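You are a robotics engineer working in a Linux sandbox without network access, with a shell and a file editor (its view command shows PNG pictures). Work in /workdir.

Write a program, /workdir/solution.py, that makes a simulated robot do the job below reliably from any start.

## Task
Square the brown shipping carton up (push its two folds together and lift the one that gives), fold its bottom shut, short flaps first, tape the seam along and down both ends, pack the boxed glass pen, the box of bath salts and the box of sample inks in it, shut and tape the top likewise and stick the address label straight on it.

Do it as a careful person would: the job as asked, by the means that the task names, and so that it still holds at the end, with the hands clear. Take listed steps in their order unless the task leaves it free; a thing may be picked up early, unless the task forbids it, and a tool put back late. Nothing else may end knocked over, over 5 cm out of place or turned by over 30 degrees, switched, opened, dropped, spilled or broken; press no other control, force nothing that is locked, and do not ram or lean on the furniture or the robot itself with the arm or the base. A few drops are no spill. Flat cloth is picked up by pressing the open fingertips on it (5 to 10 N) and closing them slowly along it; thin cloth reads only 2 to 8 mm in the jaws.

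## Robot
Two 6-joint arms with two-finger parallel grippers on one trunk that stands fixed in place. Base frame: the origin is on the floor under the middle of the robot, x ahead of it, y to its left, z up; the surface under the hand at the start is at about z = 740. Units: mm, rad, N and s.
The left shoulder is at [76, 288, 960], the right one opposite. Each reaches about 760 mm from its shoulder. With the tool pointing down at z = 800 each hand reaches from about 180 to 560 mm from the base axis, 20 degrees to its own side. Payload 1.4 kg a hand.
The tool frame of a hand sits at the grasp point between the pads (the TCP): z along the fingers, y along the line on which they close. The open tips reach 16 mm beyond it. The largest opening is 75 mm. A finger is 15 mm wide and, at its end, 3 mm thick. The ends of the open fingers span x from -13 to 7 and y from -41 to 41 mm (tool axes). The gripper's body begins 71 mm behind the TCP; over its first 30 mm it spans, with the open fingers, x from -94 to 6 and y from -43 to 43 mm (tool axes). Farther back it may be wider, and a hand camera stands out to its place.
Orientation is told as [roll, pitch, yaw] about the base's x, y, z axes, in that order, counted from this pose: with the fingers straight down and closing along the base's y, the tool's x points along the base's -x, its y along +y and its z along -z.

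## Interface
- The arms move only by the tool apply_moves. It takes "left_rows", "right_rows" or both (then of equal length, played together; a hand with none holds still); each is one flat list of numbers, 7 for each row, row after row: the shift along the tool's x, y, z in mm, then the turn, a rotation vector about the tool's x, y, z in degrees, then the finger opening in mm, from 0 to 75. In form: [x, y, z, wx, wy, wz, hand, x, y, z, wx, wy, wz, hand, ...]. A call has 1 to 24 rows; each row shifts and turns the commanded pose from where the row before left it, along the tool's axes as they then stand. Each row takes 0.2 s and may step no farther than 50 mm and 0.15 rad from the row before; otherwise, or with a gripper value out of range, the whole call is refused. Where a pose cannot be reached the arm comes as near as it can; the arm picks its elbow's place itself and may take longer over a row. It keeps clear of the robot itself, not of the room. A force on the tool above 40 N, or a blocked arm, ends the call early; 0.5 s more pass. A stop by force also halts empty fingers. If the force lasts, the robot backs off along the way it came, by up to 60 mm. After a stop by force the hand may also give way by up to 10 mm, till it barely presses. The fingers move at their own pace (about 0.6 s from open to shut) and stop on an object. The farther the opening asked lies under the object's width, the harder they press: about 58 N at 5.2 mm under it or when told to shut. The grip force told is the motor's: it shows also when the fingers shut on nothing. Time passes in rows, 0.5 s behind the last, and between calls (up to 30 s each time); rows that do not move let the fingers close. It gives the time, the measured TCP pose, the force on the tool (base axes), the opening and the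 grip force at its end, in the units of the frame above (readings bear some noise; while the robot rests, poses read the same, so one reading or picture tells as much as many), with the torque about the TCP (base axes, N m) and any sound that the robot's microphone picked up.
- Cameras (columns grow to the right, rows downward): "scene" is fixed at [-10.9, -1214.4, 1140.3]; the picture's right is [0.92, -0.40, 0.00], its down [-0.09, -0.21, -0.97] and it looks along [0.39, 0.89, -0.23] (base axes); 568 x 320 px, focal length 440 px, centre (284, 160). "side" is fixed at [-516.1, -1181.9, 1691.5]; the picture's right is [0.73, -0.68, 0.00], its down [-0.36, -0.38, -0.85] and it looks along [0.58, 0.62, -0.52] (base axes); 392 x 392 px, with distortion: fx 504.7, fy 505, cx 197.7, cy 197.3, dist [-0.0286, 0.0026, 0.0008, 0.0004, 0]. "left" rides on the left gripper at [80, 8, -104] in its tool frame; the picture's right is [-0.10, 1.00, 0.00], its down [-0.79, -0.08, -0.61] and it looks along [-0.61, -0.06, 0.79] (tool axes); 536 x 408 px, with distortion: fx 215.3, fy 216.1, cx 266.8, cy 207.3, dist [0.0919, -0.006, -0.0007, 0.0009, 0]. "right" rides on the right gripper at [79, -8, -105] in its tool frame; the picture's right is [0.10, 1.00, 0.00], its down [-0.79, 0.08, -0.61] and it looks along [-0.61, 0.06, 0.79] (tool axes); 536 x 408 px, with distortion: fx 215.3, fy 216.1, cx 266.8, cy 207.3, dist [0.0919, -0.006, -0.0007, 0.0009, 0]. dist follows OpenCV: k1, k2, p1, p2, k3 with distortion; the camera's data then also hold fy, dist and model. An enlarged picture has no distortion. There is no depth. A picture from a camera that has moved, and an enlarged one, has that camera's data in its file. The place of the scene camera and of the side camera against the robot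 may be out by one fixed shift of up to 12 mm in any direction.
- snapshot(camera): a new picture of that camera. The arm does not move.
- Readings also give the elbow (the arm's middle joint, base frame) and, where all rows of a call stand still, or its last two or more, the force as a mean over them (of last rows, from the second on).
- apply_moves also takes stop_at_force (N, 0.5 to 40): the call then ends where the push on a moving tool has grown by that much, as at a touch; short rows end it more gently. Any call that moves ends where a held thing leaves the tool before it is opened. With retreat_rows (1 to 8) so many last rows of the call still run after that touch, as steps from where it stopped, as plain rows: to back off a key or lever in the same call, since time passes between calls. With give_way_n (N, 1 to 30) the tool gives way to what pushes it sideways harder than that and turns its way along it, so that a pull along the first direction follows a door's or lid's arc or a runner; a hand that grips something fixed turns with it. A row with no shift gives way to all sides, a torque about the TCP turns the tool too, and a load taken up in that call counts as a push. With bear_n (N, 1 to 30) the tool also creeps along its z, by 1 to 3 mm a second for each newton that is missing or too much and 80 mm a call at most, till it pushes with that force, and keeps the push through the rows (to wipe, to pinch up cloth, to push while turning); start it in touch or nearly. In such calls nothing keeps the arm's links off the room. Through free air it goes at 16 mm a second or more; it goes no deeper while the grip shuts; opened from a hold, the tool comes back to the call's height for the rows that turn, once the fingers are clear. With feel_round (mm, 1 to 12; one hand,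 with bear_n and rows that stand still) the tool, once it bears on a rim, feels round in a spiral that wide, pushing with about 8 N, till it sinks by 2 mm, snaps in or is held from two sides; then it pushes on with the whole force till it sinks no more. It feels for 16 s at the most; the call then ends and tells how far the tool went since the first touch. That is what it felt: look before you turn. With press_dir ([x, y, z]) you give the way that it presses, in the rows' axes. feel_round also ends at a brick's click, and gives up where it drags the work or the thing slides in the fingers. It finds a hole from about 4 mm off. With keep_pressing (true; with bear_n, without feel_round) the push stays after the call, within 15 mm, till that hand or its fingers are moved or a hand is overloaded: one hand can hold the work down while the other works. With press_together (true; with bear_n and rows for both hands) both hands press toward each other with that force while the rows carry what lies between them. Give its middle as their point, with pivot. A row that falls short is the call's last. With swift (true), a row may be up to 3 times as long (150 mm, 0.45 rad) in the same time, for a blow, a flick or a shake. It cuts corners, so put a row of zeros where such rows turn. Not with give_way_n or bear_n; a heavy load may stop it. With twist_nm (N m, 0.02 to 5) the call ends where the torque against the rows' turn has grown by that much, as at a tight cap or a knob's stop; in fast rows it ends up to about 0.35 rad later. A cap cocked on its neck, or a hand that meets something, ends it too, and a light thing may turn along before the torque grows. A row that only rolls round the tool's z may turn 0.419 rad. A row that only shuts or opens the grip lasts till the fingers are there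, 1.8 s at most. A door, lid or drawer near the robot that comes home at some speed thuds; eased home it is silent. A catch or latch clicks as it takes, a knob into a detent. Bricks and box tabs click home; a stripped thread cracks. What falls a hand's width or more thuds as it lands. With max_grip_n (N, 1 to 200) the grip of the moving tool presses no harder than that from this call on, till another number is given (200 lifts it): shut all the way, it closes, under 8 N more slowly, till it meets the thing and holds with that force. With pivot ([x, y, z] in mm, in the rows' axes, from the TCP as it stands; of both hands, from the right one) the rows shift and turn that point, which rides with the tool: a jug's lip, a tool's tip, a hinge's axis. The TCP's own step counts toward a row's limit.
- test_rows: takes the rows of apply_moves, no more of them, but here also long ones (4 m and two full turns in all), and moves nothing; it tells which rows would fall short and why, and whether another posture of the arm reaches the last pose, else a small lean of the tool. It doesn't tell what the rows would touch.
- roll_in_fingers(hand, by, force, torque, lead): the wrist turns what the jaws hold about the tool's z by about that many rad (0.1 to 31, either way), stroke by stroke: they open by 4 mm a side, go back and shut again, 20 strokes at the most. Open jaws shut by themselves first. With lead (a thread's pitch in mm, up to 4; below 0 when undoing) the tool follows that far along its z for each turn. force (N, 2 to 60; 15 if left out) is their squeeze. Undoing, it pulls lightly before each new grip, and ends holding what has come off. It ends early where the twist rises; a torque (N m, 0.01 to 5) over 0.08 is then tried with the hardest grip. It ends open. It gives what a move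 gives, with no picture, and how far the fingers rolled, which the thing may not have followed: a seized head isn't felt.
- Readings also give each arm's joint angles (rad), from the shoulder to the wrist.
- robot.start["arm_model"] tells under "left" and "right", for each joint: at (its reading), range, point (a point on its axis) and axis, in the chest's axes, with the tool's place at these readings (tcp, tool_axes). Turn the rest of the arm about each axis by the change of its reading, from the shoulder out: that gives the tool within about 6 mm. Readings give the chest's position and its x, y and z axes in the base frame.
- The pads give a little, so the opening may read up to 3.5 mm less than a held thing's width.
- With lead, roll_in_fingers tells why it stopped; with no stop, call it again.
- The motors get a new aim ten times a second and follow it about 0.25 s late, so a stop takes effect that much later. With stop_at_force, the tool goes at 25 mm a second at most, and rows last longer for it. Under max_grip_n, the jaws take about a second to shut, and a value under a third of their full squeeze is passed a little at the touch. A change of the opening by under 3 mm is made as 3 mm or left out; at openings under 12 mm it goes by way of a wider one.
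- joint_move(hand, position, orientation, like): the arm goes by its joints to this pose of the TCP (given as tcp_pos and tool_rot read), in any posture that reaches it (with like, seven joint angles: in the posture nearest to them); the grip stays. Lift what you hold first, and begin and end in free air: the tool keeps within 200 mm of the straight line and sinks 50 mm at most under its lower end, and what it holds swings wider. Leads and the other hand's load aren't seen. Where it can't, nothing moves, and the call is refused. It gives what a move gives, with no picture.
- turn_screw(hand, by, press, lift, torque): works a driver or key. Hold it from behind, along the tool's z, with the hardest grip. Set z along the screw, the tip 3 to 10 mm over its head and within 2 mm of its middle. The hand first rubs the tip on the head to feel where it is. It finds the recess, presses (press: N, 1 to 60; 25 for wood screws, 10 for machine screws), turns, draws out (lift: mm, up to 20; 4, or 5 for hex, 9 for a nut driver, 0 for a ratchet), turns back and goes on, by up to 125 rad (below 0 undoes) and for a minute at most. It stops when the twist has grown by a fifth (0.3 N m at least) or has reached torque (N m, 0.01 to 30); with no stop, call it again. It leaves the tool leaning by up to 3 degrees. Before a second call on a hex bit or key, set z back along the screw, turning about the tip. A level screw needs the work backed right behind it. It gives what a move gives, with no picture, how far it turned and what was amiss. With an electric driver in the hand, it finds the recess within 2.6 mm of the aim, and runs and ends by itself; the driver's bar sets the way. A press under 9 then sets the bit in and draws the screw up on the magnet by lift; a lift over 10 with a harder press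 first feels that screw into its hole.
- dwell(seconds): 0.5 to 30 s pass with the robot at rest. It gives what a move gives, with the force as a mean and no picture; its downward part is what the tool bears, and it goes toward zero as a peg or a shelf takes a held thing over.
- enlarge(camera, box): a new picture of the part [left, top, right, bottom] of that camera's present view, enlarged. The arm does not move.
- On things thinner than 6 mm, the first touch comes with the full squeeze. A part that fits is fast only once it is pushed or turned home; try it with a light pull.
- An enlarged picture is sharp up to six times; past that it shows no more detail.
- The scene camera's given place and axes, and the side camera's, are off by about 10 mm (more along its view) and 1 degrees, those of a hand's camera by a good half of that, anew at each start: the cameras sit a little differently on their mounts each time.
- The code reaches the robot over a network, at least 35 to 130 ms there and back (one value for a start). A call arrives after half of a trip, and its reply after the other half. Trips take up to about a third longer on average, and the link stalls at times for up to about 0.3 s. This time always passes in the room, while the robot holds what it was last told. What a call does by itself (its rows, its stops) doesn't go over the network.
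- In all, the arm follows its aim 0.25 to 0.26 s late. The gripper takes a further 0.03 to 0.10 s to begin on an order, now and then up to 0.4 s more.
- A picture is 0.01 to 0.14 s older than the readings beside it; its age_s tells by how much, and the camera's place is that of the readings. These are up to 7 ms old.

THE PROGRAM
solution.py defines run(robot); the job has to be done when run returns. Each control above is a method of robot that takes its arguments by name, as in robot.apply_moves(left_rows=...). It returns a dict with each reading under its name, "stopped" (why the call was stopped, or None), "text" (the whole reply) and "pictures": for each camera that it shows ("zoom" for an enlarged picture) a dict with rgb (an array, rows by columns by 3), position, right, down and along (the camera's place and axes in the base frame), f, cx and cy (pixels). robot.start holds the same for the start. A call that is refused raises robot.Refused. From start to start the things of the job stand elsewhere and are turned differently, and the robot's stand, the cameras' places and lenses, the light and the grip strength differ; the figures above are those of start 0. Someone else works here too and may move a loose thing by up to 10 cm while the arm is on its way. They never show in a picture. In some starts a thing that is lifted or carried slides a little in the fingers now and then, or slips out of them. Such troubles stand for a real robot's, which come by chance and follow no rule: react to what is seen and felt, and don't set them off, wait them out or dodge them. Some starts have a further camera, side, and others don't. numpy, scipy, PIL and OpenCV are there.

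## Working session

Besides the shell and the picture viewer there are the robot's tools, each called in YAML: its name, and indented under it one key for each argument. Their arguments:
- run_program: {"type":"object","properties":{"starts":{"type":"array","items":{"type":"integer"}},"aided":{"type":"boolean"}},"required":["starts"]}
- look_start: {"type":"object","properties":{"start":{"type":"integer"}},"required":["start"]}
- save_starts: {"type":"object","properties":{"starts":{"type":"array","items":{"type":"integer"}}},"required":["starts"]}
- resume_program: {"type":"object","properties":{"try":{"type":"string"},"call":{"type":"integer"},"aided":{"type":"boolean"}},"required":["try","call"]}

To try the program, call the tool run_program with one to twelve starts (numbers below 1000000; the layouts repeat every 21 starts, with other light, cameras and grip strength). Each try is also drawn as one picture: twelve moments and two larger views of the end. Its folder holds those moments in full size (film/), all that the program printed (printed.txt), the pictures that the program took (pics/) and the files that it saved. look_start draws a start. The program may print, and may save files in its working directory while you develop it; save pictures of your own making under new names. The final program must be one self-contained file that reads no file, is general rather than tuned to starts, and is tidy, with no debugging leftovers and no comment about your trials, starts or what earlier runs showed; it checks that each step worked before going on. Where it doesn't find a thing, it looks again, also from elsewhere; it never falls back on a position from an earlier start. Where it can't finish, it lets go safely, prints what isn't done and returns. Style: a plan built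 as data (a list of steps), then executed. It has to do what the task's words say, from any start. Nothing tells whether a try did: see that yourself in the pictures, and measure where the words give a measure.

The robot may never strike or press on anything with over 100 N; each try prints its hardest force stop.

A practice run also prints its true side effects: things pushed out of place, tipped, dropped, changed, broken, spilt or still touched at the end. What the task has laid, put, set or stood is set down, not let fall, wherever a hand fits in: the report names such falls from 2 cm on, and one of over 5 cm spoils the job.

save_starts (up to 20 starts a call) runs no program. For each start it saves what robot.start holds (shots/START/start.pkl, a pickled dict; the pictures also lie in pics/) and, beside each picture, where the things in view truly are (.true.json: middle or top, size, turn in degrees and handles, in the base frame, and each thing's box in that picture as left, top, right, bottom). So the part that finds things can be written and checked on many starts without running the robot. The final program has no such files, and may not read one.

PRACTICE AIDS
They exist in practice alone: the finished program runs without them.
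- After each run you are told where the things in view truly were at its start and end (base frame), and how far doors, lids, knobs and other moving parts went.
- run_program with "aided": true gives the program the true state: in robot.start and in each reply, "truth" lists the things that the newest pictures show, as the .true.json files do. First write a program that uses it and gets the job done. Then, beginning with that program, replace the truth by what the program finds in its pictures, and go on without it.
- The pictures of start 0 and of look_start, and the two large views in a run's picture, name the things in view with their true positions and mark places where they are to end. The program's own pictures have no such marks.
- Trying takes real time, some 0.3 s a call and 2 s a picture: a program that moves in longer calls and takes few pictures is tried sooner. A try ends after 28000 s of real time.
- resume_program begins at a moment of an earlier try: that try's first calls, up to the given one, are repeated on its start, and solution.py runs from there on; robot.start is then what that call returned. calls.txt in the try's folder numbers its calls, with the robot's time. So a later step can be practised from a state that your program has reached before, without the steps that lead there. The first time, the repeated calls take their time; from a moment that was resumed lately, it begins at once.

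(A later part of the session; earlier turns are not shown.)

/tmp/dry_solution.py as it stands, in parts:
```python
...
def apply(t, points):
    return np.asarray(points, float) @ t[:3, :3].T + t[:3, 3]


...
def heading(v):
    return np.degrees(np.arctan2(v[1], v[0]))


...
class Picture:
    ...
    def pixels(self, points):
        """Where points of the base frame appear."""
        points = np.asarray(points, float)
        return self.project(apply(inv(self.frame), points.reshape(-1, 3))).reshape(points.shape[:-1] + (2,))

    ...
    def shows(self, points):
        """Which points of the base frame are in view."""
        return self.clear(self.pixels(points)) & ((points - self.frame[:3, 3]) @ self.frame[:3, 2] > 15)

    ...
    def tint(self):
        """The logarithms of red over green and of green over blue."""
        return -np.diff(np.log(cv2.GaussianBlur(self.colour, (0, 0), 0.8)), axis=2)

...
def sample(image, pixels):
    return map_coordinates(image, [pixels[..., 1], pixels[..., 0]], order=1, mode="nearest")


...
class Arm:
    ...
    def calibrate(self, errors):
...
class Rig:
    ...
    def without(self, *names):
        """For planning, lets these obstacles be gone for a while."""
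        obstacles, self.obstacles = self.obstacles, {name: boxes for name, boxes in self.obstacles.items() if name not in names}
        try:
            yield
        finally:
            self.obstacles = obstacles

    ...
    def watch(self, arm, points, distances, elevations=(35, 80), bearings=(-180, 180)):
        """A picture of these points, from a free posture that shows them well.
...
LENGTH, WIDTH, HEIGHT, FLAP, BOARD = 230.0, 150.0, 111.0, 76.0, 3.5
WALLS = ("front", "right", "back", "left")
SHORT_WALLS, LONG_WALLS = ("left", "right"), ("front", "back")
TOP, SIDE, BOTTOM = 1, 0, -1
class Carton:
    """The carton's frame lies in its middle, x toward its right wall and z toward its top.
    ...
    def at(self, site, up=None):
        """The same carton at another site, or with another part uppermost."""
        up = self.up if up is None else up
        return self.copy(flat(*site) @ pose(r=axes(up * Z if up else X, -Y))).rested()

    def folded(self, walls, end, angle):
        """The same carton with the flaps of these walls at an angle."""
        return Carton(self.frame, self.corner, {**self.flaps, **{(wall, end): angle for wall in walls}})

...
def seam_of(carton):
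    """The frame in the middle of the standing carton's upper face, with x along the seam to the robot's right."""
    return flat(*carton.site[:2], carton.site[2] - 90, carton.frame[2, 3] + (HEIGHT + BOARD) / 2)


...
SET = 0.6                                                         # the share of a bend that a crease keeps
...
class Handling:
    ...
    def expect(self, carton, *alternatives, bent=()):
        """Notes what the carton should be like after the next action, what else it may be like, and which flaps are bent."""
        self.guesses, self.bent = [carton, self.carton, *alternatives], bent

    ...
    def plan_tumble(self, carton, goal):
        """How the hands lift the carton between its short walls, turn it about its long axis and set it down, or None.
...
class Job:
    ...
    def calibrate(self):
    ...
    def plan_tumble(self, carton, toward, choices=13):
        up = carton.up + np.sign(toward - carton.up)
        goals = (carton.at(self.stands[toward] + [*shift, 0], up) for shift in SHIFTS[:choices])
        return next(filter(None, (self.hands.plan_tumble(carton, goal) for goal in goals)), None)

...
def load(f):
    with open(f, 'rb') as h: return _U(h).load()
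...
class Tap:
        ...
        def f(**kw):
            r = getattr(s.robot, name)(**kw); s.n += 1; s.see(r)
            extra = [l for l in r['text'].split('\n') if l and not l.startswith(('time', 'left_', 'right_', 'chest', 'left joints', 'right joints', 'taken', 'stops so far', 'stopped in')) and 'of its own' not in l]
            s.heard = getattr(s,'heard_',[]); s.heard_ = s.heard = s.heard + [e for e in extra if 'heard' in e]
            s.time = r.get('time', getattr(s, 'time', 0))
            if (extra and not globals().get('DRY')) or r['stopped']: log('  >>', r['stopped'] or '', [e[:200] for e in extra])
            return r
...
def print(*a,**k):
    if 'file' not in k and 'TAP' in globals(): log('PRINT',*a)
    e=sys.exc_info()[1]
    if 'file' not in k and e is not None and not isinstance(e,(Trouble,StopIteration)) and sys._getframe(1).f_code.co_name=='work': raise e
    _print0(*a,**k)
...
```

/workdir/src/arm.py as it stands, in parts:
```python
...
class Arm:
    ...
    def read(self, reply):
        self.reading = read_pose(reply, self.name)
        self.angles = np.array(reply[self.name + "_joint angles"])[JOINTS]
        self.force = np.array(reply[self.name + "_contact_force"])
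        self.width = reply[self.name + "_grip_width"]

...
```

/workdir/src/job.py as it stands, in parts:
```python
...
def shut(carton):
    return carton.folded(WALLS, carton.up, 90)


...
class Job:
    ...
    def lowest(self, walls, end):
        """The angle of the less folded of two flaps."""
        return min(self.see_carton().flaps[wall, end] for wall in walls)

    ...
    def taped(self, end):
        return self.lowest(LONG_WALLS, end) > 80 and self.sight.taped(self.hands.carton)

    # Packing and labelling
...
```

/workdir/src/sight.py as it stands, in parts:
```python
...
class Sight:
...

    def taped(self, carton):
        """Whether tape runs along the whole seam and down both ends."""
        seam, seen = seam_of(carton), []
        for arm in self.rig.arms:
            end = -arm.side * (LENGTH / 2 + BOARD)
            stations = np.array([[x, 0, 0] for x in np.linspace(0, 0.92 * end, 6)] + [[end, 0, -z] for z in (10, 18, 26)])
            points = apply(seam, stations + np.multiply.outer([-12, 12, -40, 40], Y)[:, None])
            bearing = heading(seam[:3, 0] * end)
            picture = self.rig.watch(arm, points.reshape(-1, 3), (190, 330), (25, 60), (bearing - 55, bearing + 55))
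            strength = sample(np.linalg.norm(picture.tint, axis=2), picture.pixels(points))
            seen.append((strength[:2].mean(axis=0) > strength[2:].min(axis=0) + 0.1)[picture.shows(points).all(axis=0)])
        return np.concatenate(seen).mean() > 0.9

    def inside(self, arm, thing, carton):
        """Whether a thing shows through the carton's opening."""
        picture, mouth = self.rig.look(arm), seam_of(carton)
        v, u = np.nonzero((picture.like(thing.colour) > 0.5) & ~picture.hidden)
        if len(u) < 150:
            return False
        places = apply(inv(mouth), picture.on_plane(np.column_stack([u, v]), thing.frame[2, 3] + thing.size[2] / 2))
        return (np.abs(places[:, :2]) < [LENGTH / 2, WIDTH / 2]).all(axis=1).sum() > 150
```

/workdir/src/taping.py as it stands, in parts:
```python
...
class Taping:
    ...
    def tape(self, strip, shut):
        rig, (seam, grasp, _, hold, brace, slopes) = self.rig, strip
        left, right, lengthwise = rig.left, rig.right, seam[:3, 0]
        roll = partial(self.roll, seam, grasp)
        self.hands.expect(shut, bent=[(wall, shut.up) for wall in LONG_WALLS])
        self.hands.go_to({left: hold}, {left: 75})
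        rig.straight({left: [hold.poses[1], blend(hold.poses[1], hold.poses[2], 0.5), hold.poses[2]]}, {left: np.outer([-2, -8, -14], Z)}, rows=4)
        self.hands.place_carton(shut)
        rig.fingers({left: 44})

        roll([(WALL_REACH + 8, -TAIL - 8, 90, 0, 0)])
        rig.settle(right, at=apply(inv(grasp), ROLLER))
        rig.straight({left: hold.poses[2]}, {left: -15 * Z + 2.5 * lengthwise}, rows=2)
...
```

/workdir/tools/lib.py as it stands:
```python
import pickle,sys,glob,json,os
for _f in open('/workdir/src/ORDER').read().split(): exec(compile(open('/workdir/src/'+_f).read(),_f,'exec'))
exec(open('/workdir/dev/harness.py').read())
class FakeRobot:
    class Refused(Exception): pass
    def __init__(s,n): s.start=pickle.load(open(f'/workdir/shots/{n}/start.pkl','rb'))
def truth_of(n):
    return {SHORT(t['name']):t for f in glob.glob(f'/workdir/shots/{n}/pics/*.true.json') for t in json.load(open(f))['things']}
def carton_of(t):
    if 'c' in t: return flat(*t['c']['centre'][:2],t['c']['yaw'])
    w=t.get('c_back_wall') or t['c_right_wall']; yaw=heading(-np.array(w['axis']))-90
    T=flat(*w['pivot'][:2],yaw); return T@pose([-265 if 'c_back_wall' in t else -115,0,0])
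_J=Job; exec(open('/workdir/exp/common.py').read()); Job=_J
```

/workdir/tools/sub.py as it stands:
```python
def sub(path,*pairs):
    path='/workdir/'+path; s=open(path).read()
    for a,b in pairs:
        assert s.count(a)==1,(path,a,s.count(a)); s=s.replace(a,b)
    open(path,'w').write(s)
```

View /tmp/m.png

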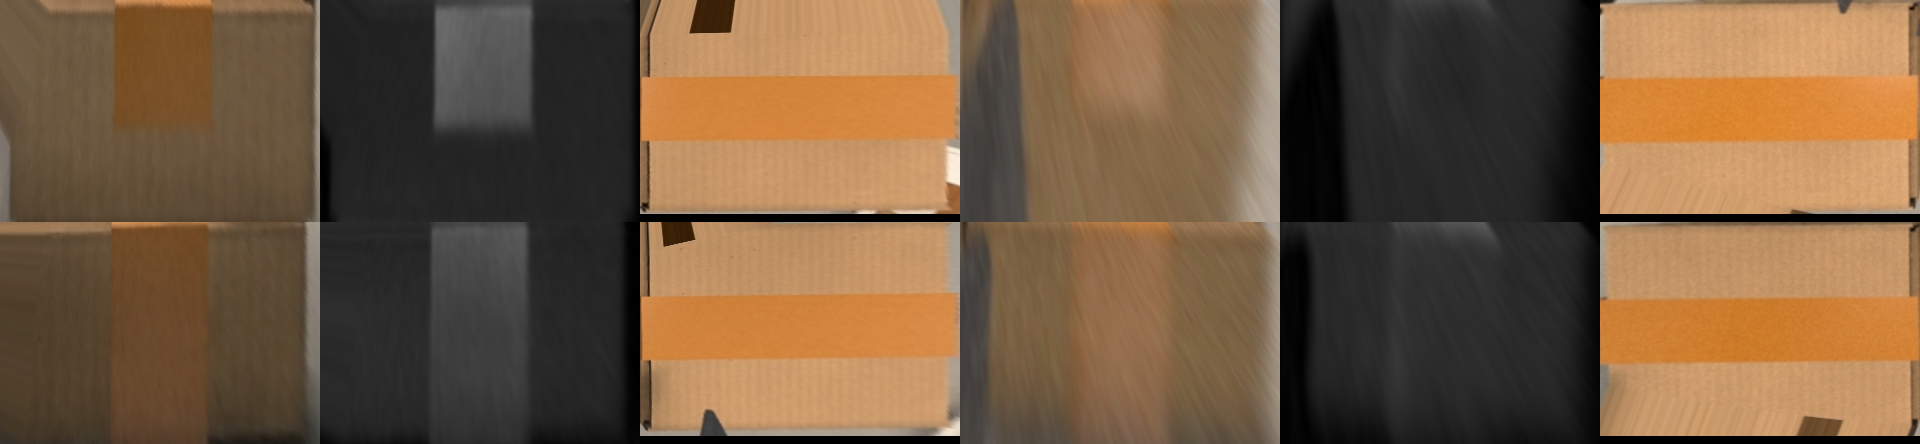

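```bash
cd /workdir && cat > /tmp/t1.py <<'E'
exec(open('/workdir/tools/lib.py').read())
np.set_printoptions(precision=2)
for c in ('0386_taped','0788_taped'):
    d=load(f'/workdir/runs/075_start3/cases/{c}.pkl')
    carton=d['carton']; seam=seam_of(carton)
    for n,side in zip(d['looks'],(1,-1)):
        p=load(f'/workdir/runs/075_start3/looks/{n:04d}.pkl')
        end=-side*(LENGTH/2+BOARD)
        stations = np.array([[x, 0, 0] for x in np.linspace(0, 0.92 * end, 6)] + [[end, 0, -z] for z in (12, 20, 28)])
        points = apply(seam, stations + np.multiply.outer([-8, 8, -48, 48], Y)[:, None])
        r=sample(cv2.blur(p.tint[...,0],(3,3)),p.pixels(points)); print(r[:2].min(0)-r[2:].mean(0), r[2]-r[3], p.shows(points).all(0)*1)
E
python3 /tmp/t1.py; cat /tmp/dr_out.txt; cat src/arm.py
```

```text
[0.18 0.18 0.19 0.18 0.18 0.16 0.2  0.21 0.2 ] [-0.   -0.01  0.   -0.   -0.01 -0.01 -0.02 -0.02 -0.01] [1 1 1 1 1 1 1 1 1]
[0.22 0.2  0.18 0.19 0.17 0.2  0.05 0.06 0.06] [-0.   -0.01 -0.01 -0.    0.    0.01 -0.    0.01 -0.01] [1 1 1 1 1 1 0 0 0]
[0.18 0.18 0.19 0.18 0.18 0.19 0.17 0.16 0.15] [ 0.   -0.    0.    0.01  0.    0.02 -0.    0.01  0.01] [1 1 1 1 1 1 1 1 1]
[0.22 0.21 0.2  0.19 0.19 0.2  0.09 0.06 0.08] [ 0.    0.   -0.    0.   -0.01 -0.01 -0.01  0.01 -0.  ] [1 1 1 1 1 1 1 1 1]
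# ----------------------------------------------------------------------------------------------------------------------
# The arms
# ----------------------------------------------------------------------------------------------------------------------

HANDS = ("left", "right")
JOINTS = [0, 1, 3, 4, 5, 6]
STIFFNESS = np.array([80.0, 80, 80, 10, 10, 10])                  # N m per rad
FRICTION = np.radians([0.18, 0.65, 0.4, 0.25, 0.45, 0.35])        # how far a moving joint trails its aim
PLAY = np.radians([0.11, 0.045, 0.05, 0.04, 0.03, 0.07])          # how far a link trails its motor
SAG = np.radians([0, 0.045, 0, 0.3, 0.3, 0.3])                    # rad per N m
LINK_MASSES = np.array([1.4, 1.0, 0.45, 0.4, 0.9])
DRIFT = np.array([[4.3, 0, -0.75], [0, -2.0, 0], [0, 0.45, 0]])   # mm by which the tool shifts per degree of the wrist's offsets
ERROR_SPREAD = np.r_[0.5, 0.5, 0.5, 3, 3, 3, 3, 3, 4, 0.3, 0.3, 0.7, 0.7, 0.7, 0.3, 0.3, 0.3]   # joints, base, camera mount
FINGER = np.array([[-37.7, 0, -30], [-25.4, 0, -10], [-12.3, 0, 8], [-4, 0, 16], [6.2, 0.9, 16], [6.6, 2.7, 8],
                   [6, 6.7, -12], [6.6, 11, -24], [6.6, 16.1, -36], [5.9, 22, -48]])
FINGER_BASES = (np.array([[6.1, 22.6, -56], [6, 24.2, -70], [-25, 24.4, -70]]),
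                np.array([[7.9, 22.8, -56], [6.4, 24, -62], [-25, 24, -62]]))
FINGER_BALLS = np.array([[3, 1.5, 12, 4], [-3, 1.5, 12, 4], [1, 2.5, 3, 5], [-10, 2.5, 3, 5], [0, 4, -10, 6],
                         [-18, 4, -10, 6], [-2, 7, -26, 8], [-26, 6, -26, 8], [-6, 11, -42, 12], [-36, 10, -44, 12],
                         [-6, 12, -60, 12], [-32, 12, -60, 12], [-58, 12, -60, 12], [-82, 12, -62, 12]])
PALM_BALLS = np.array([[x, y, -86, 18] for x in (-78, -44, -10) for y in (-27, 0, 27)]
                      + [[-44, 0, -120, 36], [5, 0, -123, 9], [28, 0, -119, 9], [52, 0, -115, 9], [84, 0, -110, 22]])
TIP = np.array([1.0, 0, 16])
TIP_CORNERS = np.vstack([FINGER[2:6], FINGER[4:6] * [1, -1, 1]]) - TIP


def read_pose(reply, name):
    return pose(reply[name + "_tcp_pos"], Rotation.from_euler("xyz", reply[name + "_tool_rot"]).as_matrix() @ DOWN)


class Arm:
    """One arm. Its angles are those of its links; the motors read them with the errors found by calibration."""

    def __init__(self, name, start):
        self.name, self.side = name, 1 if name == "left" else -1
        model, chest = start["arm_model"][name], pose(start["chest position"], np.array(start["chest axes"]).T)
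        tool = np.array(model["tool_axes"])
        low, high = np.array(model["range"])[JOINTS].T
        self.motors = Chain(np.array(model["at"])[JOINTS], apply(chest, np.array(model["point"])[JOINTS]),
                            np.array([chest[:3, :3] @ unit(model["axis"][j]) for j in JOINTS]),
                            chest @ pose(model["tcp"], axes(tool[2], tool[0])), low, high)
        self.mount = pose([79.2, 7.7 * self.side, -104.5], axes([-0.61, -0.06 * self.side, 0.79], [-0.1 * self.side, 1, 0]))
        self.lens, self.grey = Picture(start["pictures"][name]), np.array([128.0, 126, 116])
        self.grip, self.mounted = 75.0, False
        self.unload()
        self.way = np.zeros(6)
        self.errors = np.zeros(len(ERROR_SPREAD))
        self.read(start)
        self.calibrate(self.errors)
        self.resume()

    def read(self, reply):
        self.reading = read_pose(reply, self.name)
        self.angles = np.array(reply[self.name + "_joint angles"])[JOINTS]
        self.force = np.array(reply[self.name + "_contact_force"])
        self.width = reply[self.name + "_grip_width"]

    def unload(self):
        """The hand holds nothing. A load has balls that fill it, a weight and a middle, in the tool's frame."""
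        self.held, self.weight, self.middle = np.zeros((0, 4)), 0.0, np.zeros(3)

    def has_lost_load(self):
        return self.weight > 0 and self.width < 10

    @contextmanager
    def supposing(self, **state):
        """For planning, lets the arm be in another state for a while."""
        before = {name: getattr(self, name) for name in state}
        vars(self).update(state)
        try:
            yield
        finally:
            vars(self).update(before)

    def resume(self):
        """Takes the place where the arm stands as its aim."""
        self.sent, self.goal, self.way = self.reading, self.q, np.zeros(6)
        self.relax()

    def relax(self):
        """Drops the pushes and the corrections that its aim holds."""
        self.lead, self.push, self.thrust = np.zeros(6), np.zeros(6), np.zeros(3)

    def base(self, errors):
        foot = pose(self.motors.points[0])
        return foot @ twist(np.r_[errors[6:11], 0]) @ inv(foot)

    def calibrate(self, errors):
        if hasattr(self, "goal"):
            self.goal = self.links(self.goal - self.offset(self.goal, self.errors), errors)
        self.errors, m, base = errors, self.motors, self.base(errors)
        offset, margin = np.radians(errors[:6]), np.array([0.1, 0.1, 0.08, 0.05, 0.05, 0.06])
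        self.chain = Chain(m.q0, apply(base, m.points), m.spins @ base[:3, :3].T, base @ m.tool,
                           np.maximum(m.low + np.maximum(offset, 0) + margin, [-9, -9, 0.5, -9, -9, -9]), m.high + np.minimum(offset, 0) - margin)
        self.camera = self.mount @ twist(errors[11:])
        p = self.chain.points
        crook = p[2] + 60 * unit(unit(p[2] - p[1]) + np.cross(unit(p[3] - p[2]), self.chain.spins[2]))
        links = [(1, p[1] + s * (p[2] - p[1]), 42) for s in (0, 0.25, 0.5, 0.75, 1)]
        links += [(2, crook + s * (p[3] - crook), 38) for s in np.linspace(0, 1, 6)]
        wrist = p[5] + self.chain.spins[5] * np.dot(p[4] - p[5], self.chain.spins[5])
        links += [(3, p[3], 42), (3, (p[3] + p[4]) / 2, 38), (3, wrist + 58 * unit(p[4] - wrist), 40), (4, wrist, 42)]
        self.link_of = np.array([j for j, _, _ in links])
        self.link_balls = np.array([[*centre, radius] for _, centre, radius in links])

    def drift(self, errors):
        return errors[3:6] @ DRIFT * [1, self.side, 1]

    def offset(self, q, errors):
        """How far links at these angles stand from what their motors read."""
        jacobian = self.motors.jacobians(q)[1][0] * np.c_[[1, 1, 1, 1300, 1300, 1300]]
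        return np.radians(errors[:6]) + np.linalg.solve(jacobian @ jacobian.T + 2500 * np.eye(6), np.r_[self.drift(errors), 0, 0, 0]) @ jacobian

    def links(self, bent, errors):
        q = bent + self.offset(bent, errors)
        for _ in range(2):
            q = 0.25 * q + 0.75 * (bent + self.offset(q, errors))
        return q

    def sag(self, q):
        """How far gravity bends each joint beyond its motor."""
        m = self.motors
        links = m.motions(q)[0]
        p = (links[:, :3, :3] @ m.points[..., None])[..., 0] + links[:, :3, 3]
        spins = (links[:, :3, :3] @ m.spins[..., None])[..., 0]
        middles = np.vstack([(p[1:4] + p[2:5]) / 2, p[5], apply(links[5] @ m.tool, [[-30, 0, -90], self.middle])])
        masses = np.triu(np.ones((6, 6)), -1) * np.r_[LINK_MASSES, self.weight / 9.81]
        moment = masses @ middles - masses.sum(axis=1, keepdims=True) * p
        return SAG * 9.81e-3 * (moment[:, 0] * spins[:, 1] - moment[:, 1] * spins[:, 0])

    @property
    def bent(self):
        """The links' angles, but for the calibrated offsets."""
        return self.angles + self.sag(self.angles) - PLAY * self.way

    @property
    def q(self):
        return self.links(self.bent, self.errors)

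    @property
    def tool(self):
        return self.chain.forward(self.q)

    @property
    def target(self):
        return self.chain.forward(self.goal)

    def aim(self, q):
        """The pose to command so that the links come to these angles."""
        motor = q - self.offset(q, self.errors)
        motor = motor - self.sag(motor) + (FRICTION + PLAY) * self.way + self.lead + self.push
        motor = motor + self.bend_for(q, self.weight * Z, self.middle)
        return self.motors.forward(np.clip(motor, self.motors.low + 0.01, self.motors.high - 0.01))

    def bend_for(self, q, force, at=TIP):
        """How far the joints' aims must lie ahead for a point of the tool to push with this force."""
        tools, jacobians = self.chain.jacobians(q)
        forces = np.broadcast_to(force, (len(tools), 3))
        wrenches = np.hstack([forces, np.cross(tools[:, :3, :3] @ at, forces)])
        return (wrenches[:, None] @ jacobians).reshape(np.shape(q)) * 1e-3 / STIFFNESS

    def lag(self, at=TIP):
        """How far a point of the tool is from where it is wanted, and the force that would make up for it."""
        error = apply(self.target, at) - apply(self.tool, at)
        bends = self.bend_for(np.tile(self.goal, (3, 1)), np.eye(3), at)
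        return error, np.linalg.solve(1e3 * bends * STIFFNESS @ bends.T, error)

    def hand_balls(self, grip=None):
        """The balls that fill the hand, those of the fingertips last."""
        finger = FINGER_BALLS[::-1] + [0, (self.grip if grip is None else grip) / 2, 0, 0]
        return np.vstack([PALM_BALLS, np.stack([finger, finger * [1, -1, 1, 1]], axis=1).reshape(-1, 4)])

    def balls(self, qs, grip=None):
        """Centres and radii of the balls that fill the arm, the hand and what it holds, for rows of angles."""
        links = self.chain.motions(qs)
        hand = moved(self.chain.tool, np.vstack([self.held, self.hand_balls(grip)]))
        frames = links[:, self.link_of]
        arm = (frames[..., :3, :3] @ self.link_balls[:, :3, None])[..., 0] + frames[..., :3, 3]
        tool = hand[:, :3] @ links[:, 5, :3, :3].transpose(0, 2, 1) + links[:, 5, None, :3, 3]
        return np.concatenate([arm, tool], axis=1), np.r_[self.link_balls[:, 3], hand[:, 3]]

    def commanded_balls(self, qs, grip=None):
        """The balls as the robot's own guard against collisions takes them: by the motors' aims, wider, without the load."""
        if self.weight:
            qs = qs + self.bend_for(qs, self.weight * Z, self.middle)
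        centres, radii = self.balls(qs - np.radians(self.errors[:6]), grip)
        links = len(self.link_balls)
        own = np.r_[:links, links + len(self.held):len(radii)]
        return centres[:, own] - self.errors[6:9] - self.drift(self.errors), radii[own] + np.where(own < links, 11, 2)

    def finger_outline(self, opening):
        """The outline of both fingers as the hand's camera sees it, in the tool's frame, dark on its right."""
        outlines = []
        for base, side in zip(FINGER_BASES, (self.side, -self.side)):
            points = (np.vstack([FINGER, base]) + [0, opening / 2, 0]) * [1, side, 1]
            outlines.append(points if side > 0 else points[::-1])
        return outlines

    def find_mount(self, picture):
        """Finds where the camera sits on the hand from the outline of the open fingers."""
        outline = apply(inv(self.mount), np.vstack([chain_of(o) for o in self.finger_outline(self.width)]))
        darkness, picture.hidden[:] = -picture.rgb.mean(axis=2) / 70, False
        index, part = along(outline, 6)
        way = outline[index, 1] - outline[index, 0]
        points = outline[index, 0] + part[:, None] * way
        normal = (picture.project(points + 0.01 * way) - picture.project(points))[:, ::-1] * [-1, 1]
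        normal *= 3 / np.linalg.norm(normal, axis=1, keepdims=True)
        shifts = np.mgrid[-14:14.1:1, -14:14.1:1, -21:21.1:1.5].reshape(3, -1).T
        pixels = picture.project((points - shifts[:, None]).reshape(-1, 3)).reshape(len(shifts), -1, 2)
        soft = cv2.GaussianBlur(darkness, (0, 0), 1)
        contrast = np.clip(sample(soft, pixels + normal) - sample(soft, pixels - normal), -0.5, 0.5).mean(axis=1)
        x = np.r_[shifts[contrast.argmax()], 0, 0, 0]
        for search, scale in ((4, 0.8), (3, 0.5), (2, 0.3)):
            edges = Edges(picture, darkness, apply(inv(twist(x)), outline), search, 0.05, spacing=3)
            x, _ = solve(lambda x: edges.residuals(apply(inv(twist(x)), outline)), x, [6, 6, 8, 0.35, 0.35, 0.35], scale=scale)
        if edges.support(apply(inv(twist(x)), outline)).sum() > 0.65 * edges.expected.sum():
            self.mount, self.mounted = self.mount @ twist(x), True
            self.calibrate(self.errors)
        return self.mounted

    def own_mask(self, picture):
        """The pixels of the hand's camera that show the hand itself."""
        mask = np.zeros((picture.height, picture.width), np.uint8)
        corners = np.array([[x, y, z] for x in (8, -94) for y in (-46, 46) for z in (-60, -104)])
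        for points in self.finger_outline(self.width) + [corners]:
            pixels = picture.project(apply(inv(self.camera), points))
            cv2.fillConvexPoly(mask, cv2.convexHull(pixels.round().astype(np.int32)), 1)
        return cv2.dilate(mask, np.ones((9, 9), np.uint8)) > 0

    def aimed(self, eyes, at, rolls, above):
        """The tool's poses that put its camera at these eyes, with a point so many degrees above the picture's middle."""
        sights = unit(at - eyes)
        rights = unit(np.cross(unit((at - self.chain.points[0]) * [1, 1, 0]) + 0.6 * Z, sights))
        turns = np.stack([rights, np.cross(sights, rights), sights], axis=-1) @ spun(Z, np.radians(rolls)) @ spun(X, -np.radians(above))
        return poses_of(eyes, turns) @ inv(self.camera)

    def follow(self, poses):
        """Joint angles along a row of poses, or None where the arm cannot follow it."""
        qs, slack = self.chain.inverse(poses)
        return qs if slack.min() > -0.03 and np.abs(np.diff(np.vstack([self.goal, qs]), axis=0)).max() < 0.7 else None
```

```bash
cd /workdir && cat > /tmp/e.py <<'E'
exec(open('/workdir/tools/sub.py').read())
s=open('src/sight.py').read()
a=s.index('    def taped(self, carton):'); b=s.index('    def inside(self, arm')
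s=s[:a]+'''    def taped(self, carton):
        """Whether tape, which is redder than the card, runs along the whole seam and down both ends."""
        seam = seam_of(carton)
        for arm in self.rig.arms:
            end = -arm.side * (LENGTH / 2 + BOARD)
            stations = np.array([[x, 0, 0] for x in np.linspace(0, 0.92 * end, 6)] + [[end, 0, -z] for z in (12, 20, 28)])
            points = apply(seam, stations + np.multiply.outer([-7, 7, -48, 48], Y)[:, None])
            bearing, seen = heading(seam[:3, 0] * end), np.zeros(len(stations), bool)
            for elevations, swing in (((25, 48), 45), ((45, 62), 35), ((15, 35), 65), ((30, 70), 70)):
                picture = self.rig.watch(arm, points[:, 2:].reshape(-1, 3), (190, 330), elevations, (bearing - swing, bearing + swing))
                redness = sample(cv2.blur(picture.tint[..., 0], (3, 3)), picture.pixels(points))
                seen |= picture.shows(points).all(axis=0) & (redness[:2].min(axis=0) > redness[2:].mean(axis=0) + 0.045)
                if seen.all():
                    break
            if seen.sum() < len(seen) - 1:
                return False
        return True

'''+s[b:]
open('src/sight.py','w').write(s)
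sub('src/taping.py',("self.hands.expect(shut, bent=[(wall, shut.up) for wall in LONG_WALLS])","self.hands.expect(shut)"))
sub('src/job.py',('''        return self.lowest(LONG_WALLS, end) > 80 and self.sight.taped(self.hands.carton)
''','''        if self.lowest(LONG_WALLS, end) > 80 and self.sight.taped(self.hands.carton):
            return True
        if self.lowest(LONG_WALLS, end) > 80:
            self.hands.expect(self.hands.carton.folded(LONG_WALLS, end, SET * 90), bent=[(wall, end) for wall in LONG_WALLS])
        return False
'''))
E
python3 /tmp/e.py; cat /tmp/dr_out.txt; cat src/carrying.py src/things.py src/packing.py
```

```text
# ----------------------------------------------------------------------------------------------------------------------
# Taking things and setting them down
# ----------------------------------------------------------------------------------------------------------------------

HOVER = 60 * Z


def load_of(thing, grasp):
    return dict(held=moved(inv(grasp), thing.balls()), weight=thing.weight, middle=inv(grasp)[:3, 3])


class Carrying:
    """Takes things and sets them down."""

    def __init__(self, rig, sight):
        self.rig, self.sight, self.loads, self.lost = rig, sight, {}, []

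    def rate(self, arm, thing, frames, grasps, spare=16):
        """For each frame of the thing and each grasp, how awkward it is to take it there or to set it down."""
        tools = np.reshape(frames, (-1, 1, 4, 4)) @ np.reshape(grasps, (-1, 4, 4))
        costs = np.zeros(tools.shape[:2])
        for above in (0 * Z, HOVER):
            qs, slack = arm.chain.inverse(pose(above) @ tools)
            free = np.full(len(qs), -1.0)
            if (slack > 0).any():
                free[slack > 0] = self.rig.clearance(arm, qs[slack > 0], (thing.name, "table", "arm"), min(thing.width + spare, 75), touched=[TABLE_TOP])
            costs += np.where(free > 2, 60 * np.maximum(0.3 - slack, 0) ** 2 + 0.01 * np.maximum(25 - free, 0) ** 2, np.inf).reshape(costs.shape)
        return costs

    def plan_move(self, arm, thing, grasps, grasp_costs, spots, spot_costs):
        """The best grasp with which to take the thing to one of these spots, and that spot; or None."""
        here = self.rate(arm, thing, thing.frame, grasps)[0] + grasp_costs
        usable = np.argsort(here)[:min(np.isfinite(here).sum(), 16)]
        balls, spots = thing.balls(), np.array(spots)
        centres = balls[:, :3] @ spots[:, :3, :3].transpose(0, 2, 1) + spots[:, None, :3, 3]
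        room = np.min([(box.distance(centres) - balls[:, 3]).min(axis=1) for box in self.rig.besides(thing.name) + TRUNK], axis=0)
        good = (room > 10) & self.sight.on_table(spots[:, :3, 3], 50) & (self.sight.on_table(centres, 5).mean(axis=1) > 0.75)
        spot_costs = np.where(good, spot_costs + 0.005 * np.maximum(45 - room, 0) ** 2, np.inf)
        free = np.argsort(spot_costs)[:min(np.isfinite(spot_costs).sum(), 600)]
        if not len(usable) or not len(free):
            return None
        costs = self.rate(arm, thing, spots[free], np.array(grasps)[usable]) + here[usable] + spot_costs[free, None]
        spot, grasp = np.unravel_index(costs.argmin(), costs.shape)
        return (grasps[usable[grasp]], spots[free[spot]]) if np.isfinite(costs.min()) else None

    def hover(self, arm, thing, grasp):
        """Takes the open hand over the thing, and follows it till two looks agree on where it lies."""
        rig = self.rig
        for _ in range(5):
            spare = first((spare if np.isfinite(self.rate(arm, thing, thing.frame, grasp, spare)) else None for spare in (34, 24, 16)),
                          f"the {thing.name} no longer lies as the grasp needs it")
            rig.fingers({arm: min(thing.width + spare, 75)})
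            rig.travel(arm, pose(HOVER) @ thing.frame @ grasp)
            rig.settle(arm)
            if self.sight.relook(arm, thing):
                return
        raise Trouble(f"the {thing.name} does not stay where it is seen")

    def take(self, arm, thing, grasp):
        rig = self.rig
        rig.park(rig.other(arm))
        self.hover(arm, thing, grasp)
        at, opening = thing.frame @ grasp, arm.grip
        thing.home = thing.frame if thing.home is None else thing.home
        rig.straight({arm: [shifted(at, 0.7 * HOVER), shifted(at, 12 * Z)]}, step=15)
        if rig.settle(arm):
            rig.straight({arm: at}, rows=2)
            rig.settle(arm, within=1.5)
            rig.fingers({arm: 0}, max_grip_n=thing.squeeze)
        if arm.grip or abs(arm.width + 1 - thing.width) > 5:
            rig.fingers({arm: opening}, max_grip_n=200)
            rig.straight({arm: shifted(at, HOVER)})
            self.sight.relook(arm, thing)
            raise Trouble(f"the hand has missed the {thing.name}")
        self.hold(arm, thing, inv(thing.frame) @ arm.tool)
        thing.seen_grasp = None
        thing.seen_grasp = self.sight.grasp_of(arm, thing)
        rig.straight({arm: shifted(at, HOVER)}, step=12)

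    def hold(self, arm, thing, grasp):
        self.loads[arm], thing.grasp = thing, grasp
        self.rig.obstacles.pop(thing.name, None)
        vars(arm).update(load_of(thing, grasp))

    def regard(self, arm):
        """Looks whether the load has slid in the fingers, and tells so."""
        thing = self.loads[arm]
        seen = None if thing.seen_grasp is None else self.sight.grasp_of(arm, thing)
        if seen is None or np.less(gap(seen, thing.seen_grasp), (2.5, 1.5)).all():
            return False
        self.hold(arm, thing, thing.grasp @ inv(thing.seen_grasp) @ seen)
        thing.seen_grasp = seen
        return True

    def let_go(self, arm, spare):
        arm.unload()
        arm.relax()
        self.rig.fingers({arm: min(self.loads.pop(arm).width + spare, 75)}, max_grip_n=200)

    def set_down(self, arm, frame):
        rig, thing = self.rig, self.loads[arm]
        rig.travel(arm, pose(HOVER) @ frame @ thing.grasp)
        self.regard(arm)
        at = frame @ thing.grasp
        rig.straight({arm: [shifted(at, 0.8 * HOVER), shifted(at, 8 * Z)]}, step=15)
        rig.settle(arm)
        rig.straight({arm: at}, {arm: -(thing.weight + 1) * Z}, rows=4, at=arm.middle)
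        self.let_go(arm, 20)
        self.sight.place(thing, frame)
        rig.straight({arm: shifted(at, HOVER)}, step=15)
        self.sight.relook(arm, thing)

    def move(self, arm, thing, *choices):
        """Takes a thing to one of many spots, and tells whether it can. The choices are the arguments of plan_move."""
        plan = self.plan_move(arm, thing, *choices)
        if plan:
            self.take(arm, thing, plan[0])
            self.set_down(arm, plan[1])
        return bool(plan)

    def recover(self):
        """Backs the hands off. Sets down what they hold where they took it, and finds what has slipped out of them."""
        rig = self.rig
        rig.call("dwell", seconds=1)
        for arm, thing in list(self.loads.items()):
            if arm.has_lost_load():
                self.let_go(arm, 75)
                self.lost.append(thing)
                thing.frame = thing.lying(*arm.tool[:2, 3], 0)
        for arm in rig.arms:
            rig.withdraw(arm)
        for arm, thing in list(self.loads.items()):
            self.set_down(arm, thing.frame)
        while self.lost:
            self.sight.search(self.lost[0])
            self.lost.pop(0)
# ----------------------------------------------------------------------------------------------------------------------
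# Loose things
# ----------------------------------------------------------------------------------------------------------------------


class Thing:
    """A loose thing. Its frame lies in its middle, with x along it and z up as it lies on the table.

    Its grasp is the pose of the tool that holds it, in its frame."""

    yaws = np.arange(0, 180, 15)

    def __init__(self, name, colour, parts, weight, width, squeeze):
        self.name, self.colour, self.parts = name, colour, np.array(parts, float)
        self.weight, self.width, self.squeeze = weight, width, squeeze
        self.size = self.parts[:, 1].max(axis=0) - self.parts[:, 0].min(axis=0)
        self.frame = self.grasp = self.seen_grasp = self.home = None

    def boxes(self, frame):
        return [Box(frame, low, high) for low, high in self.parts]

    def marks(self, frame):
        """The parts that have its colour."""
        return self.boxes(frame)

    def shades(self, frame):
        """Other parts of it, which may hide those."""
        return []

    def balls(self):
        return np.vstack([box.balls(24) for box in self.boxes(np.eye(4))])

    def span(self, frames, way):
        """For frames of it, how far it stretches along a direction."""
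        return np.abs(way @ frames[:, :3, :3]) @ self.size

    def lying(self, x, y, yaw):
        return flat(x, y, yaw, TABLE - self.parts[:, 0, 2].min())


def boxed(name, colour, size, weight):
    return Thing(name, colour, [[np.multiply(size, -0.5), np.multiply(size, 0.5)]], weight, size[1], 15)


class Gun(Thing):
    """The tape gun as it lies on its side: x points to its nose, y to its roll."""

    yaws = np.arange(0, 360, 15)

    def __init__(self):
        parts = [[[-153, -29, -16], [-15, -5, 16]], [[-12, -42, -29], [90, 58, 29]], [[90, -60, -29], [152, -18, 29]]]
        super().__init__("tape gun", "red", parts, 5.6, 22, 200)

    def marks(self, frame):
        return disc(frame @ pose([38, 7.5, 0]), 35.5, 22.5, 23.5, 8) + [Box(frame, [-153, -28, -14], [-22, -6.5, 14])]

    def shades(self, frame):
        return disc(frame @ pose([38, 7.5, 0]), 54, -26, 21, 4)

    def balls(self):
        roll = [[39 + 33 * np.cos(a), 8 + 33 * np.sin(a), z, 22] for a in np.arange(8) * np.pi / 4 for z in (-10, 10)]
        nose = [[x, y, z, 15] for x, y in ((140, -48), (115, -28), (130, -25)) for z in (-16, 16)]
        return np.array(roll + nose + [[x, -17, 0, 17] for x in range(-138, -10, 20)], float)


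def disc(frame, radius, low, high, count):
    """Boxes that together make a round slab."""
    half = radius * np.tan(np.pi / 2 / count)
    return [Box(nudged(frame, [0, 0, 180 * k / count]), [-radius, -half, low], [radius, half, high]) for k in range(count)]


class Label(Thing):
    """The label on its feeder, with x pointing away from the end that juts out."""

    yaws = np.arange(-48, 49, 12)

    def __init__(self):
        super().__init__("label", "white", [[[-35, -60, -75], [85, 60, 0]], [[-58, -39, -3], [0, 39, 1]]], 0, 0, 200)

    def marks(self, frame):
        return [Box(frame, [-57, -38, -0.2], [57, 38, 0.2])]


def gun_grasp(toward_nose, lean, roll=0.0):
    """A grasp of the gun's handle from above, with the hand's camera toward its nose or away from it."""
    if toward_nose:
        return pose([-34, -17, -8], rot(Y, lean) @ axes(-Z, X))
    return pose([-42 - abs(lean - 30) * (2 if lean > 30 else 0.67), -17, -7 + abs(roll) / 8], rot(X, -roll) @ rot(Y, -lean) @ DOWN)


def box_grasp(thing, flipped=False, lean=0.0, roll=0.0, off_centre=0.0, depth=15.0):
    """A grasp across a box from above, with the hand's camera toward its x or, flipped, away from it."""
    turned, height = rot(Z, 180 * flipped), max(thing.size[2] - depth, 22 + 0.5 * abs(roll))
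    return pose(turned @ [off_centre, 0, height - thing.size[2] / 2], turned @ rot(X, roll) @ rot(Y, lean) @ axes(-Z, X))
# ----------------------------------------------------------------------------------------------------------------------
# Packing
# ----------------------------------------------------------------------------------------------------------------------

Seat = namedtuple("Seat", "across above turned lean off_centre depth")
SEATS = {"pen": Seat(48, 0, 0, 20, -4, 7), "bath salts": Seat(-15, 0, 0, 0, -4, 9), "inks": Seat(-15, 40, 90, 0, 13, 6)}
Descent = namedtuple("Descent", "way end")


def floor_of(carton):
    """The frame on the upright carton's floor, with x along it to the robot's right."""
    return seam_of(carton) @ pose(-Z * (HEIGHT - BOARD))


def packing_grasps(thing):
    return [box_grasp(thing, flipped, 0, 0, *SEATS[thing.name][-2:]) for flipped in (False, True)]


class Packing:
    """The right hand lowers the goods into the carton."""

    def __init__(self, rig, carrying):
        self.rig, self.carrying = rig, carrying

    def plan(self, carton, thing, grasp):
        """How the hand takes a thing down between the open flaps to its seat, or None.

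        A leaning box is set on its near edge, and settles when it is let go."""
        arm, seat, floor, best = self.rig.right, SEATS[thing.name], floor_of(carton), None
        walls = [box for name, box in carton.panels().items() if name[-1] != BOTTOM]
        places, leans = np.mgrid[-45:46:7.5, -10:36:5].reshape(2, -1)
        heights = np.linspace(235, seat.above + 110, 5)
        for flip in (0, 180):
            end = pose([0, seat.across, seat.above + thing.size[2] / 2], rot(Z, seat.turned + flip))
            leaning = turn([0, seat.across - thing.size[1] / 2, seat.above], X, seat.lean) @ end @ grasp
            layers = [poses_of(np.column_stack([np.full(len(places), leaning[0, 3]), places, np.full(len(places), height)]),
                               spun(X, np.radians(leans - seat.lean)) @ leaning[:3, :3]) for height in heights]
            layers += [np.tile(shifted(leaning, above * (Z - Y * np.tan(np.radians(seat.lean)))), (len(places), 1, 1)) for above in (44, 0)]
            with arm.supposing(**load_of(thing, grasp)):
                way = self.rig.plan(arm, floor @ np.array(layers), touched=[walls] * len(layers), grip=thing.width + 6, room=-8,
                                    ignore=("carton", "table", "arm", *SEATS))
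            if way and (best is None or way.cost < best.way.cost):
                best = Descent(way, floor @ end)
        return best

    def lower(self, carton, thing):
        rig, arm, no_way = self.rig, self.rig.right, f"the hand finds no way into the carton with the {thing.name}"
        rig.travel(arm, first([self.plan(carton, thing, thing.grasp)], no_way).way.qs[0])
        self.carrying.regard(arm)
        way, end = first([self.plan(carton, thing, thing.grasp)], no_way)
        rig.travel(arm, way.qs[0])
        rig.settle(arm)
        rig.straight({arm: [*way.poses[1:-1], blend(way.poses[-2], way.poses[-1], 0.8)]}, step=12, degrees=3)
        self.note("lowered")
        if not rig.settle(arm):
            rig.straight({arm: way.poses[-2::-1]}, step=15, degrees=4)
            raise Trouble(f"something is in the way of the {thing.name}")
        rig.straight({arm: way.poses[-1]}, {arm: -(thing.weight + 0.5) * Z}, rows=3, at=arm.middle)
        self.carrying.let_go(arm, 10)
        thing.frame = end
        rig.straight({arm: way.poses[-2::-1]}, step=15, degrees=4)
```

```bash
cd /workdir && sleep 200; cat /tmp/dr_out.txt; ps aux | grep dry.py | head -3; for n in 4 9; do echo [$n]; grep -v "poor view" /tmp/dry/$n/log.txt | cut -c1-200 | uniq | tail -70 | grep -n "sites\|PRINT\|STEP 13" ; done
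```

```text
agent    14582  0.0  0.0   3660  2396 ?        S    23:35   0:00 xargs -P 1 -I{} sh -c timeout 900 python3 tools/dry.py {} why > /tmp/dry_{}.txt 2>&1
agent    14689  0.0  0.1   5260  4164 ?        S    23:39   0:00 sh -c timeout 900 python3 tools/dry.py 12 why > /tmp/dry_12.txt 2>&1
agent    14690  0.0  0.0   7696  3264 ?        S    23:39   0:00 timeout 900 python3 tools/dry.py 12 why
[4]
57:635 1002s PRINT stick the label on: the left arm cannot follow its way
69:659 1042s PRINT Done.
70:659 1042s PRINT 4 dry: robot s 1042 cpu s 76
[9]
56:50 0s   sites {1: [480, -135, 3], -1: [475, -170, 3], 0: [470, -200, -5]} {1: 33, -1: 40} {1: [495, -135, 3], -1: [490, -170, 3]}
63:76 46s PRINT move the goods out of the way: the goods cannot be moved out of the way
64:79 49s PRINT move the goods out of the way: the goods cannot be moved out of the way
65:82 52s PRINT move the goods out of the way: the goods cannot be moved out of the way
66:85 54s PRINT move the goods out of the way: the goods cannot be moved out of the way
67:88 57s PRINT move the goods out of the way: the goods cannot be moved out of the way
69:91 60s PRINT stopped after step 4
70:91 60s PRINT 9 dry: robot s 60 cpu s 80
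```

```bash
cd /workdir && for n in 4 11; do echo [$n]; grep -n "sites\|PRINT" /tmp/dry/$n/log.txt | cut -c1-200 | uniq; done;  grep -B12 "cannot turn the carton over" /tmp/dry/4/log.txt | cut -c1-260 | head -30
```

```text
[4]
113:51 0s   sites {1: [450, -165, 3], -1: [430, -170, 3], 0: [410, -215, 3]} {1: 33, -1: 40} {1: [450, -210, 3], -1: [430, -170, 3]}
191:325 493s PRINT stand the carton upright: the hands cannot turn the carton over
269:635 1002s PRINT stick the label on: the left arm cannot follow its way
281:659 1042s PRINT Done.
282:659 1042s PRINT 4 dry: robot s 1042 cpu s 76
[11]
140:54 0s   sites {1: [450, -150, 3], -1: [460, -170, 3], 0: [455, -200, -5]} {1: 40, -1: 40} {1: [480, -150, 3], -1: [475, -170, 3]}
218:312 473s PRINT stand the carton upright: the hands cannot turn the carton over
261:393 630s PRINT pack the bath salts: the left hand cannot pass the bath salts to the right one
286:418 679s PRINT pack the bath salts: the left hand cannot pass the bath salts to the right one
312:446 731s PRINT pack the bath salts: the left hand cannot pass the bath salts to the right one
325:462 759s PRINT pack the bath salts: the left hand cannot pass the bath salts to the right one
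338:474 781s PRINT pack the bath salts: the left hand cannot pass the bath salts to the right one
340:477 783s PRINT stopped after step 15
341:477 783s PRINT 11 dry: robot s 783 cpu s 89
325 493s   no plan left 12 layers: no chain
325 493s   no plan left 12 layers: no chain
325 493s   no plan left 12 layers: no chain
325 493s   no plan left 12 layers: no chain
325 493s   no plan left 12 layers: no chain
325 493s   no plan left 12 layers: no chain
325 493s   no plan left 12 layers: no chain
325 493s   no plan left 12 layers: no chain
325 493s   no plan left 12 layers: 11:-0['table']
325 493s   no plan left 12 layers: no chain
325 493s   no plan left 12 layers: no chain
325 493s   no plan left 12 layers: 11:-0['table']
325 493s PRINT stand the carton upright: the hands cannot turn the carton over
```

```bash
cd /workdir && cat src/kin.py | sed -n 1,242p | grep -n "def \|^class " | cut -c1-140; cat > /tmp/t2.py <<'E'
exec(open('/workdir/tools/lib.py').read())
import os
def ck(N): 
    j=load(max(f for f in glob.glob('/workdir/runs/*/ck_*_s3.pkl') if int(f.split('_start')[1].split('/')[0])%21==N))['job']
    j.rig.squeeze=0.0; j.stands={}; j.slants={}; j.attempt=0
    for a in j.rig.arms: a.calibrate(a.errors)
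    return j
E
cp /tmp/t2.py tools/ck.py; cat > /tmp/t3.py <<'E'
exec(open('/workdir/tools/ck.py').read())
j=ck(4); rig=j.rig
print(rig.left.errors[:6],rig.right.errors[:6], np.degrees(rig.left.chain.low),np.degrees(rig.left.chain.high))
e=Carton(np.eye(4)); sh=e.folded(WALLS,BOTTOM,90)
with rig.without(j.gun.name,*j.goods):
  for name,c,a,b in (('S>B',e,SIDE,BOTTOM),('B>S',sh,BOTTOM,SIDE),('S>T',sh,SIDE,TOP)):
    for site in ([430,-170,3],[450,-210,3]):
        p=j.hands.plan_tumble(c.at(site,a),c.at(site,b))
        print(name,site,p is not None)
        if p:
            for arm,w in p.ways.items():
                print('  ',arm.name,round(w.cost,1),np.degrees(w.qs[[0,5,-1]]).round().astype(int).tolist(),'x',w.poses[[0,-1],:3,0].round(2).tolist(),'z',w.poses[[0,-1],:3,2].round(2).tolist())
E
python3 /tmp/t3.py
```

```text
22:class Trouble(Exception):
26:def first(results, what):
34:def unit(v):
39:def skew(w):
43:def expm(w):
51:def logm(r):
59:def rot(axis, degrees):
63:def spun(axis, angles):
69:def angle_about(axis, a, b):
74:def pose(p=(0, 0, 0), r=np.eye(3)):
80:def poses_of(places, turns):
87:def inv(t):
91:def apply(t, points):
95:def axes(z, x):
102:def twist(v):
107:def turn(point, axis, degrees):
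113:def shifted(t, by):
117:def flat(x, y, yaw, z=TABLE):
121:def nudged(frame, x):
126:def heading(v):
130:def wrap(degrees, period=360):
134:def blend(a, b, s):
138:def gap(a, b):
143:def line(poses, step=25.0, degrees=6.0):
153:class Box:
156:    def __init__(self, frame, low, high):
160:    def distance(self, points):
164:    def corners(self):
167:    def skeleton(self):
171:    def entry(self, eye, rays):
178:    def balls(self, radius):
186:def moved(t, balls):
190:class Chain:
193:    def __init__(self, q0, points, spins, tool, low, high):
198:    def motions(self, qs):
209:    def forward(self, q):
212:    def jacobians(self, qs):
220:    def inverse(self, goals):
[-0.2 -0.1  0.8  0.9  0.2 -2.9] [ 0.   0.1  0.6 -2.3 -0.6  0.6] [-142.3  -82.3   28.6  -84.2    5.1 -114.6] [167.1 112.1 170.4  85.1 175.1 111.7]
S>B [430, -170, 3] True
   left 8.6 [[28, 42, 132, -65, 40, -45], [26, 34, 119, -49, 28, -4], [20, 51, 109, -58, 17, 50]] x [[0.47, 0.27, -0.84], [-0.86, 0.08, -0.5]] z [[0.17, -0.96, -0.21], [-0.05, -1.0, -0.06]]
   right 20.4 [[-29, 66, 80, 69, 16, -6], [-27, 50, 90, 68, 15, 3], [-29, 59, 82, 75, 16, -6]] x [[-0.78, 0.4, 0.49], [-0.78, 0.4, 0.49]] z [[0.33, 0.92, -0.22], [0.33, 0.92, -0.22]]
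S>B [450, -210, 3] True
   left 5.5 [[33, 49, 126, -71, 47, -55], [30, 38, 113, -49, 35, -16], [24, 51, 102, -51, 23, 34]] x [[0.67, 0.28, -0.69], [-0.71, 0.08, -0.7]] z [[0.22, -0.96, -0.17], [-0.03, -1.0, -0.09]]
   right 26.2 [[-35, 63, 93, 64, 17, 89], [-32, 45, 102, 65, 16, 97], [-35, 55, 95, 70, 17, 89]] x [[0.66, -0.1, 0.75], [0.66, -0.1, 0.75]] z [[0.4, 0.89, -0.22], [0.4, 0.89, -0.22]]
B>S [430, -170, 3] True
   left 8.6 [[20, 51, 109, -58, 17, 50], [25, 35, 115, -46, 26, 8], [28, 42, 132, -65, 40, -45]] x [[-0.86, 0.08, -0.5], [0.47, 0.27, -0.84]] z [[-0.05, -1.0, -0.06], [0.17, -0.96, -0.21]]
   right 20.4 [[-29, 59, 82, 75, 16, -6], [-27, 49, 89, 69, 15, 3], [-29, 66, 80, 69, 16, -6]] x [[-0.78, 0.4, 0.49], [-0.78, 0.4, 0.49]] z [[0.33, 0.92, -0.22], [0.33, 0.92, -0.22]]
B>S [450, -210, 3] True
   left 5.5 [[24, 51, 102, -51, 23, 34], [29, 38, 109, -44, 32, -4], [33, 49, 126, -71, 47, -55]] x [[-0.71, 0.08, -0.7], [0.67, 0.28, -0.69]] z [[-0.03, -1.0, -0.09], [0.22, -0.96, -0.17]]
   right 26.2 [[-35, 55, 95, 70, 17, 89], [-32, 44, 102, 66, 16, 97], [-35, 63, 93, 64, 17, 89]] x [[0.66, -0.1, 0.75], [0.66, -0.1, 0.75]] z [[0.4, 0.89, -0.22], [0.4, 0.89, -0.22]]
S>T [430, -170, 3] False
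S>T [450, -210, 3] True
   left 19.0 [[26, 53, 99, -32, 24, 3], [31, 46, 114, -58, 35, -18], [38, 55, 128, -81, 60, -67]] x [[-0.5, 0.22, -0.84], [0.79, 0.4, -0.47]] z [[-0.07, -0.98, -0.21], [0.36, -0.92, -0.18]]
   right 23.5 [[-32, 67, 70, 75, 16, -43], [-30, 57, 80, 67, 14, -34], [-32, 70, 69, 73, 16, -43]] x [[-0.92, 0.36, -0.17], [-0.92, 0.36, -0.17]] z [[0.4, 0.89, -0.22], [0.4, 0.89, -0.22]]
```

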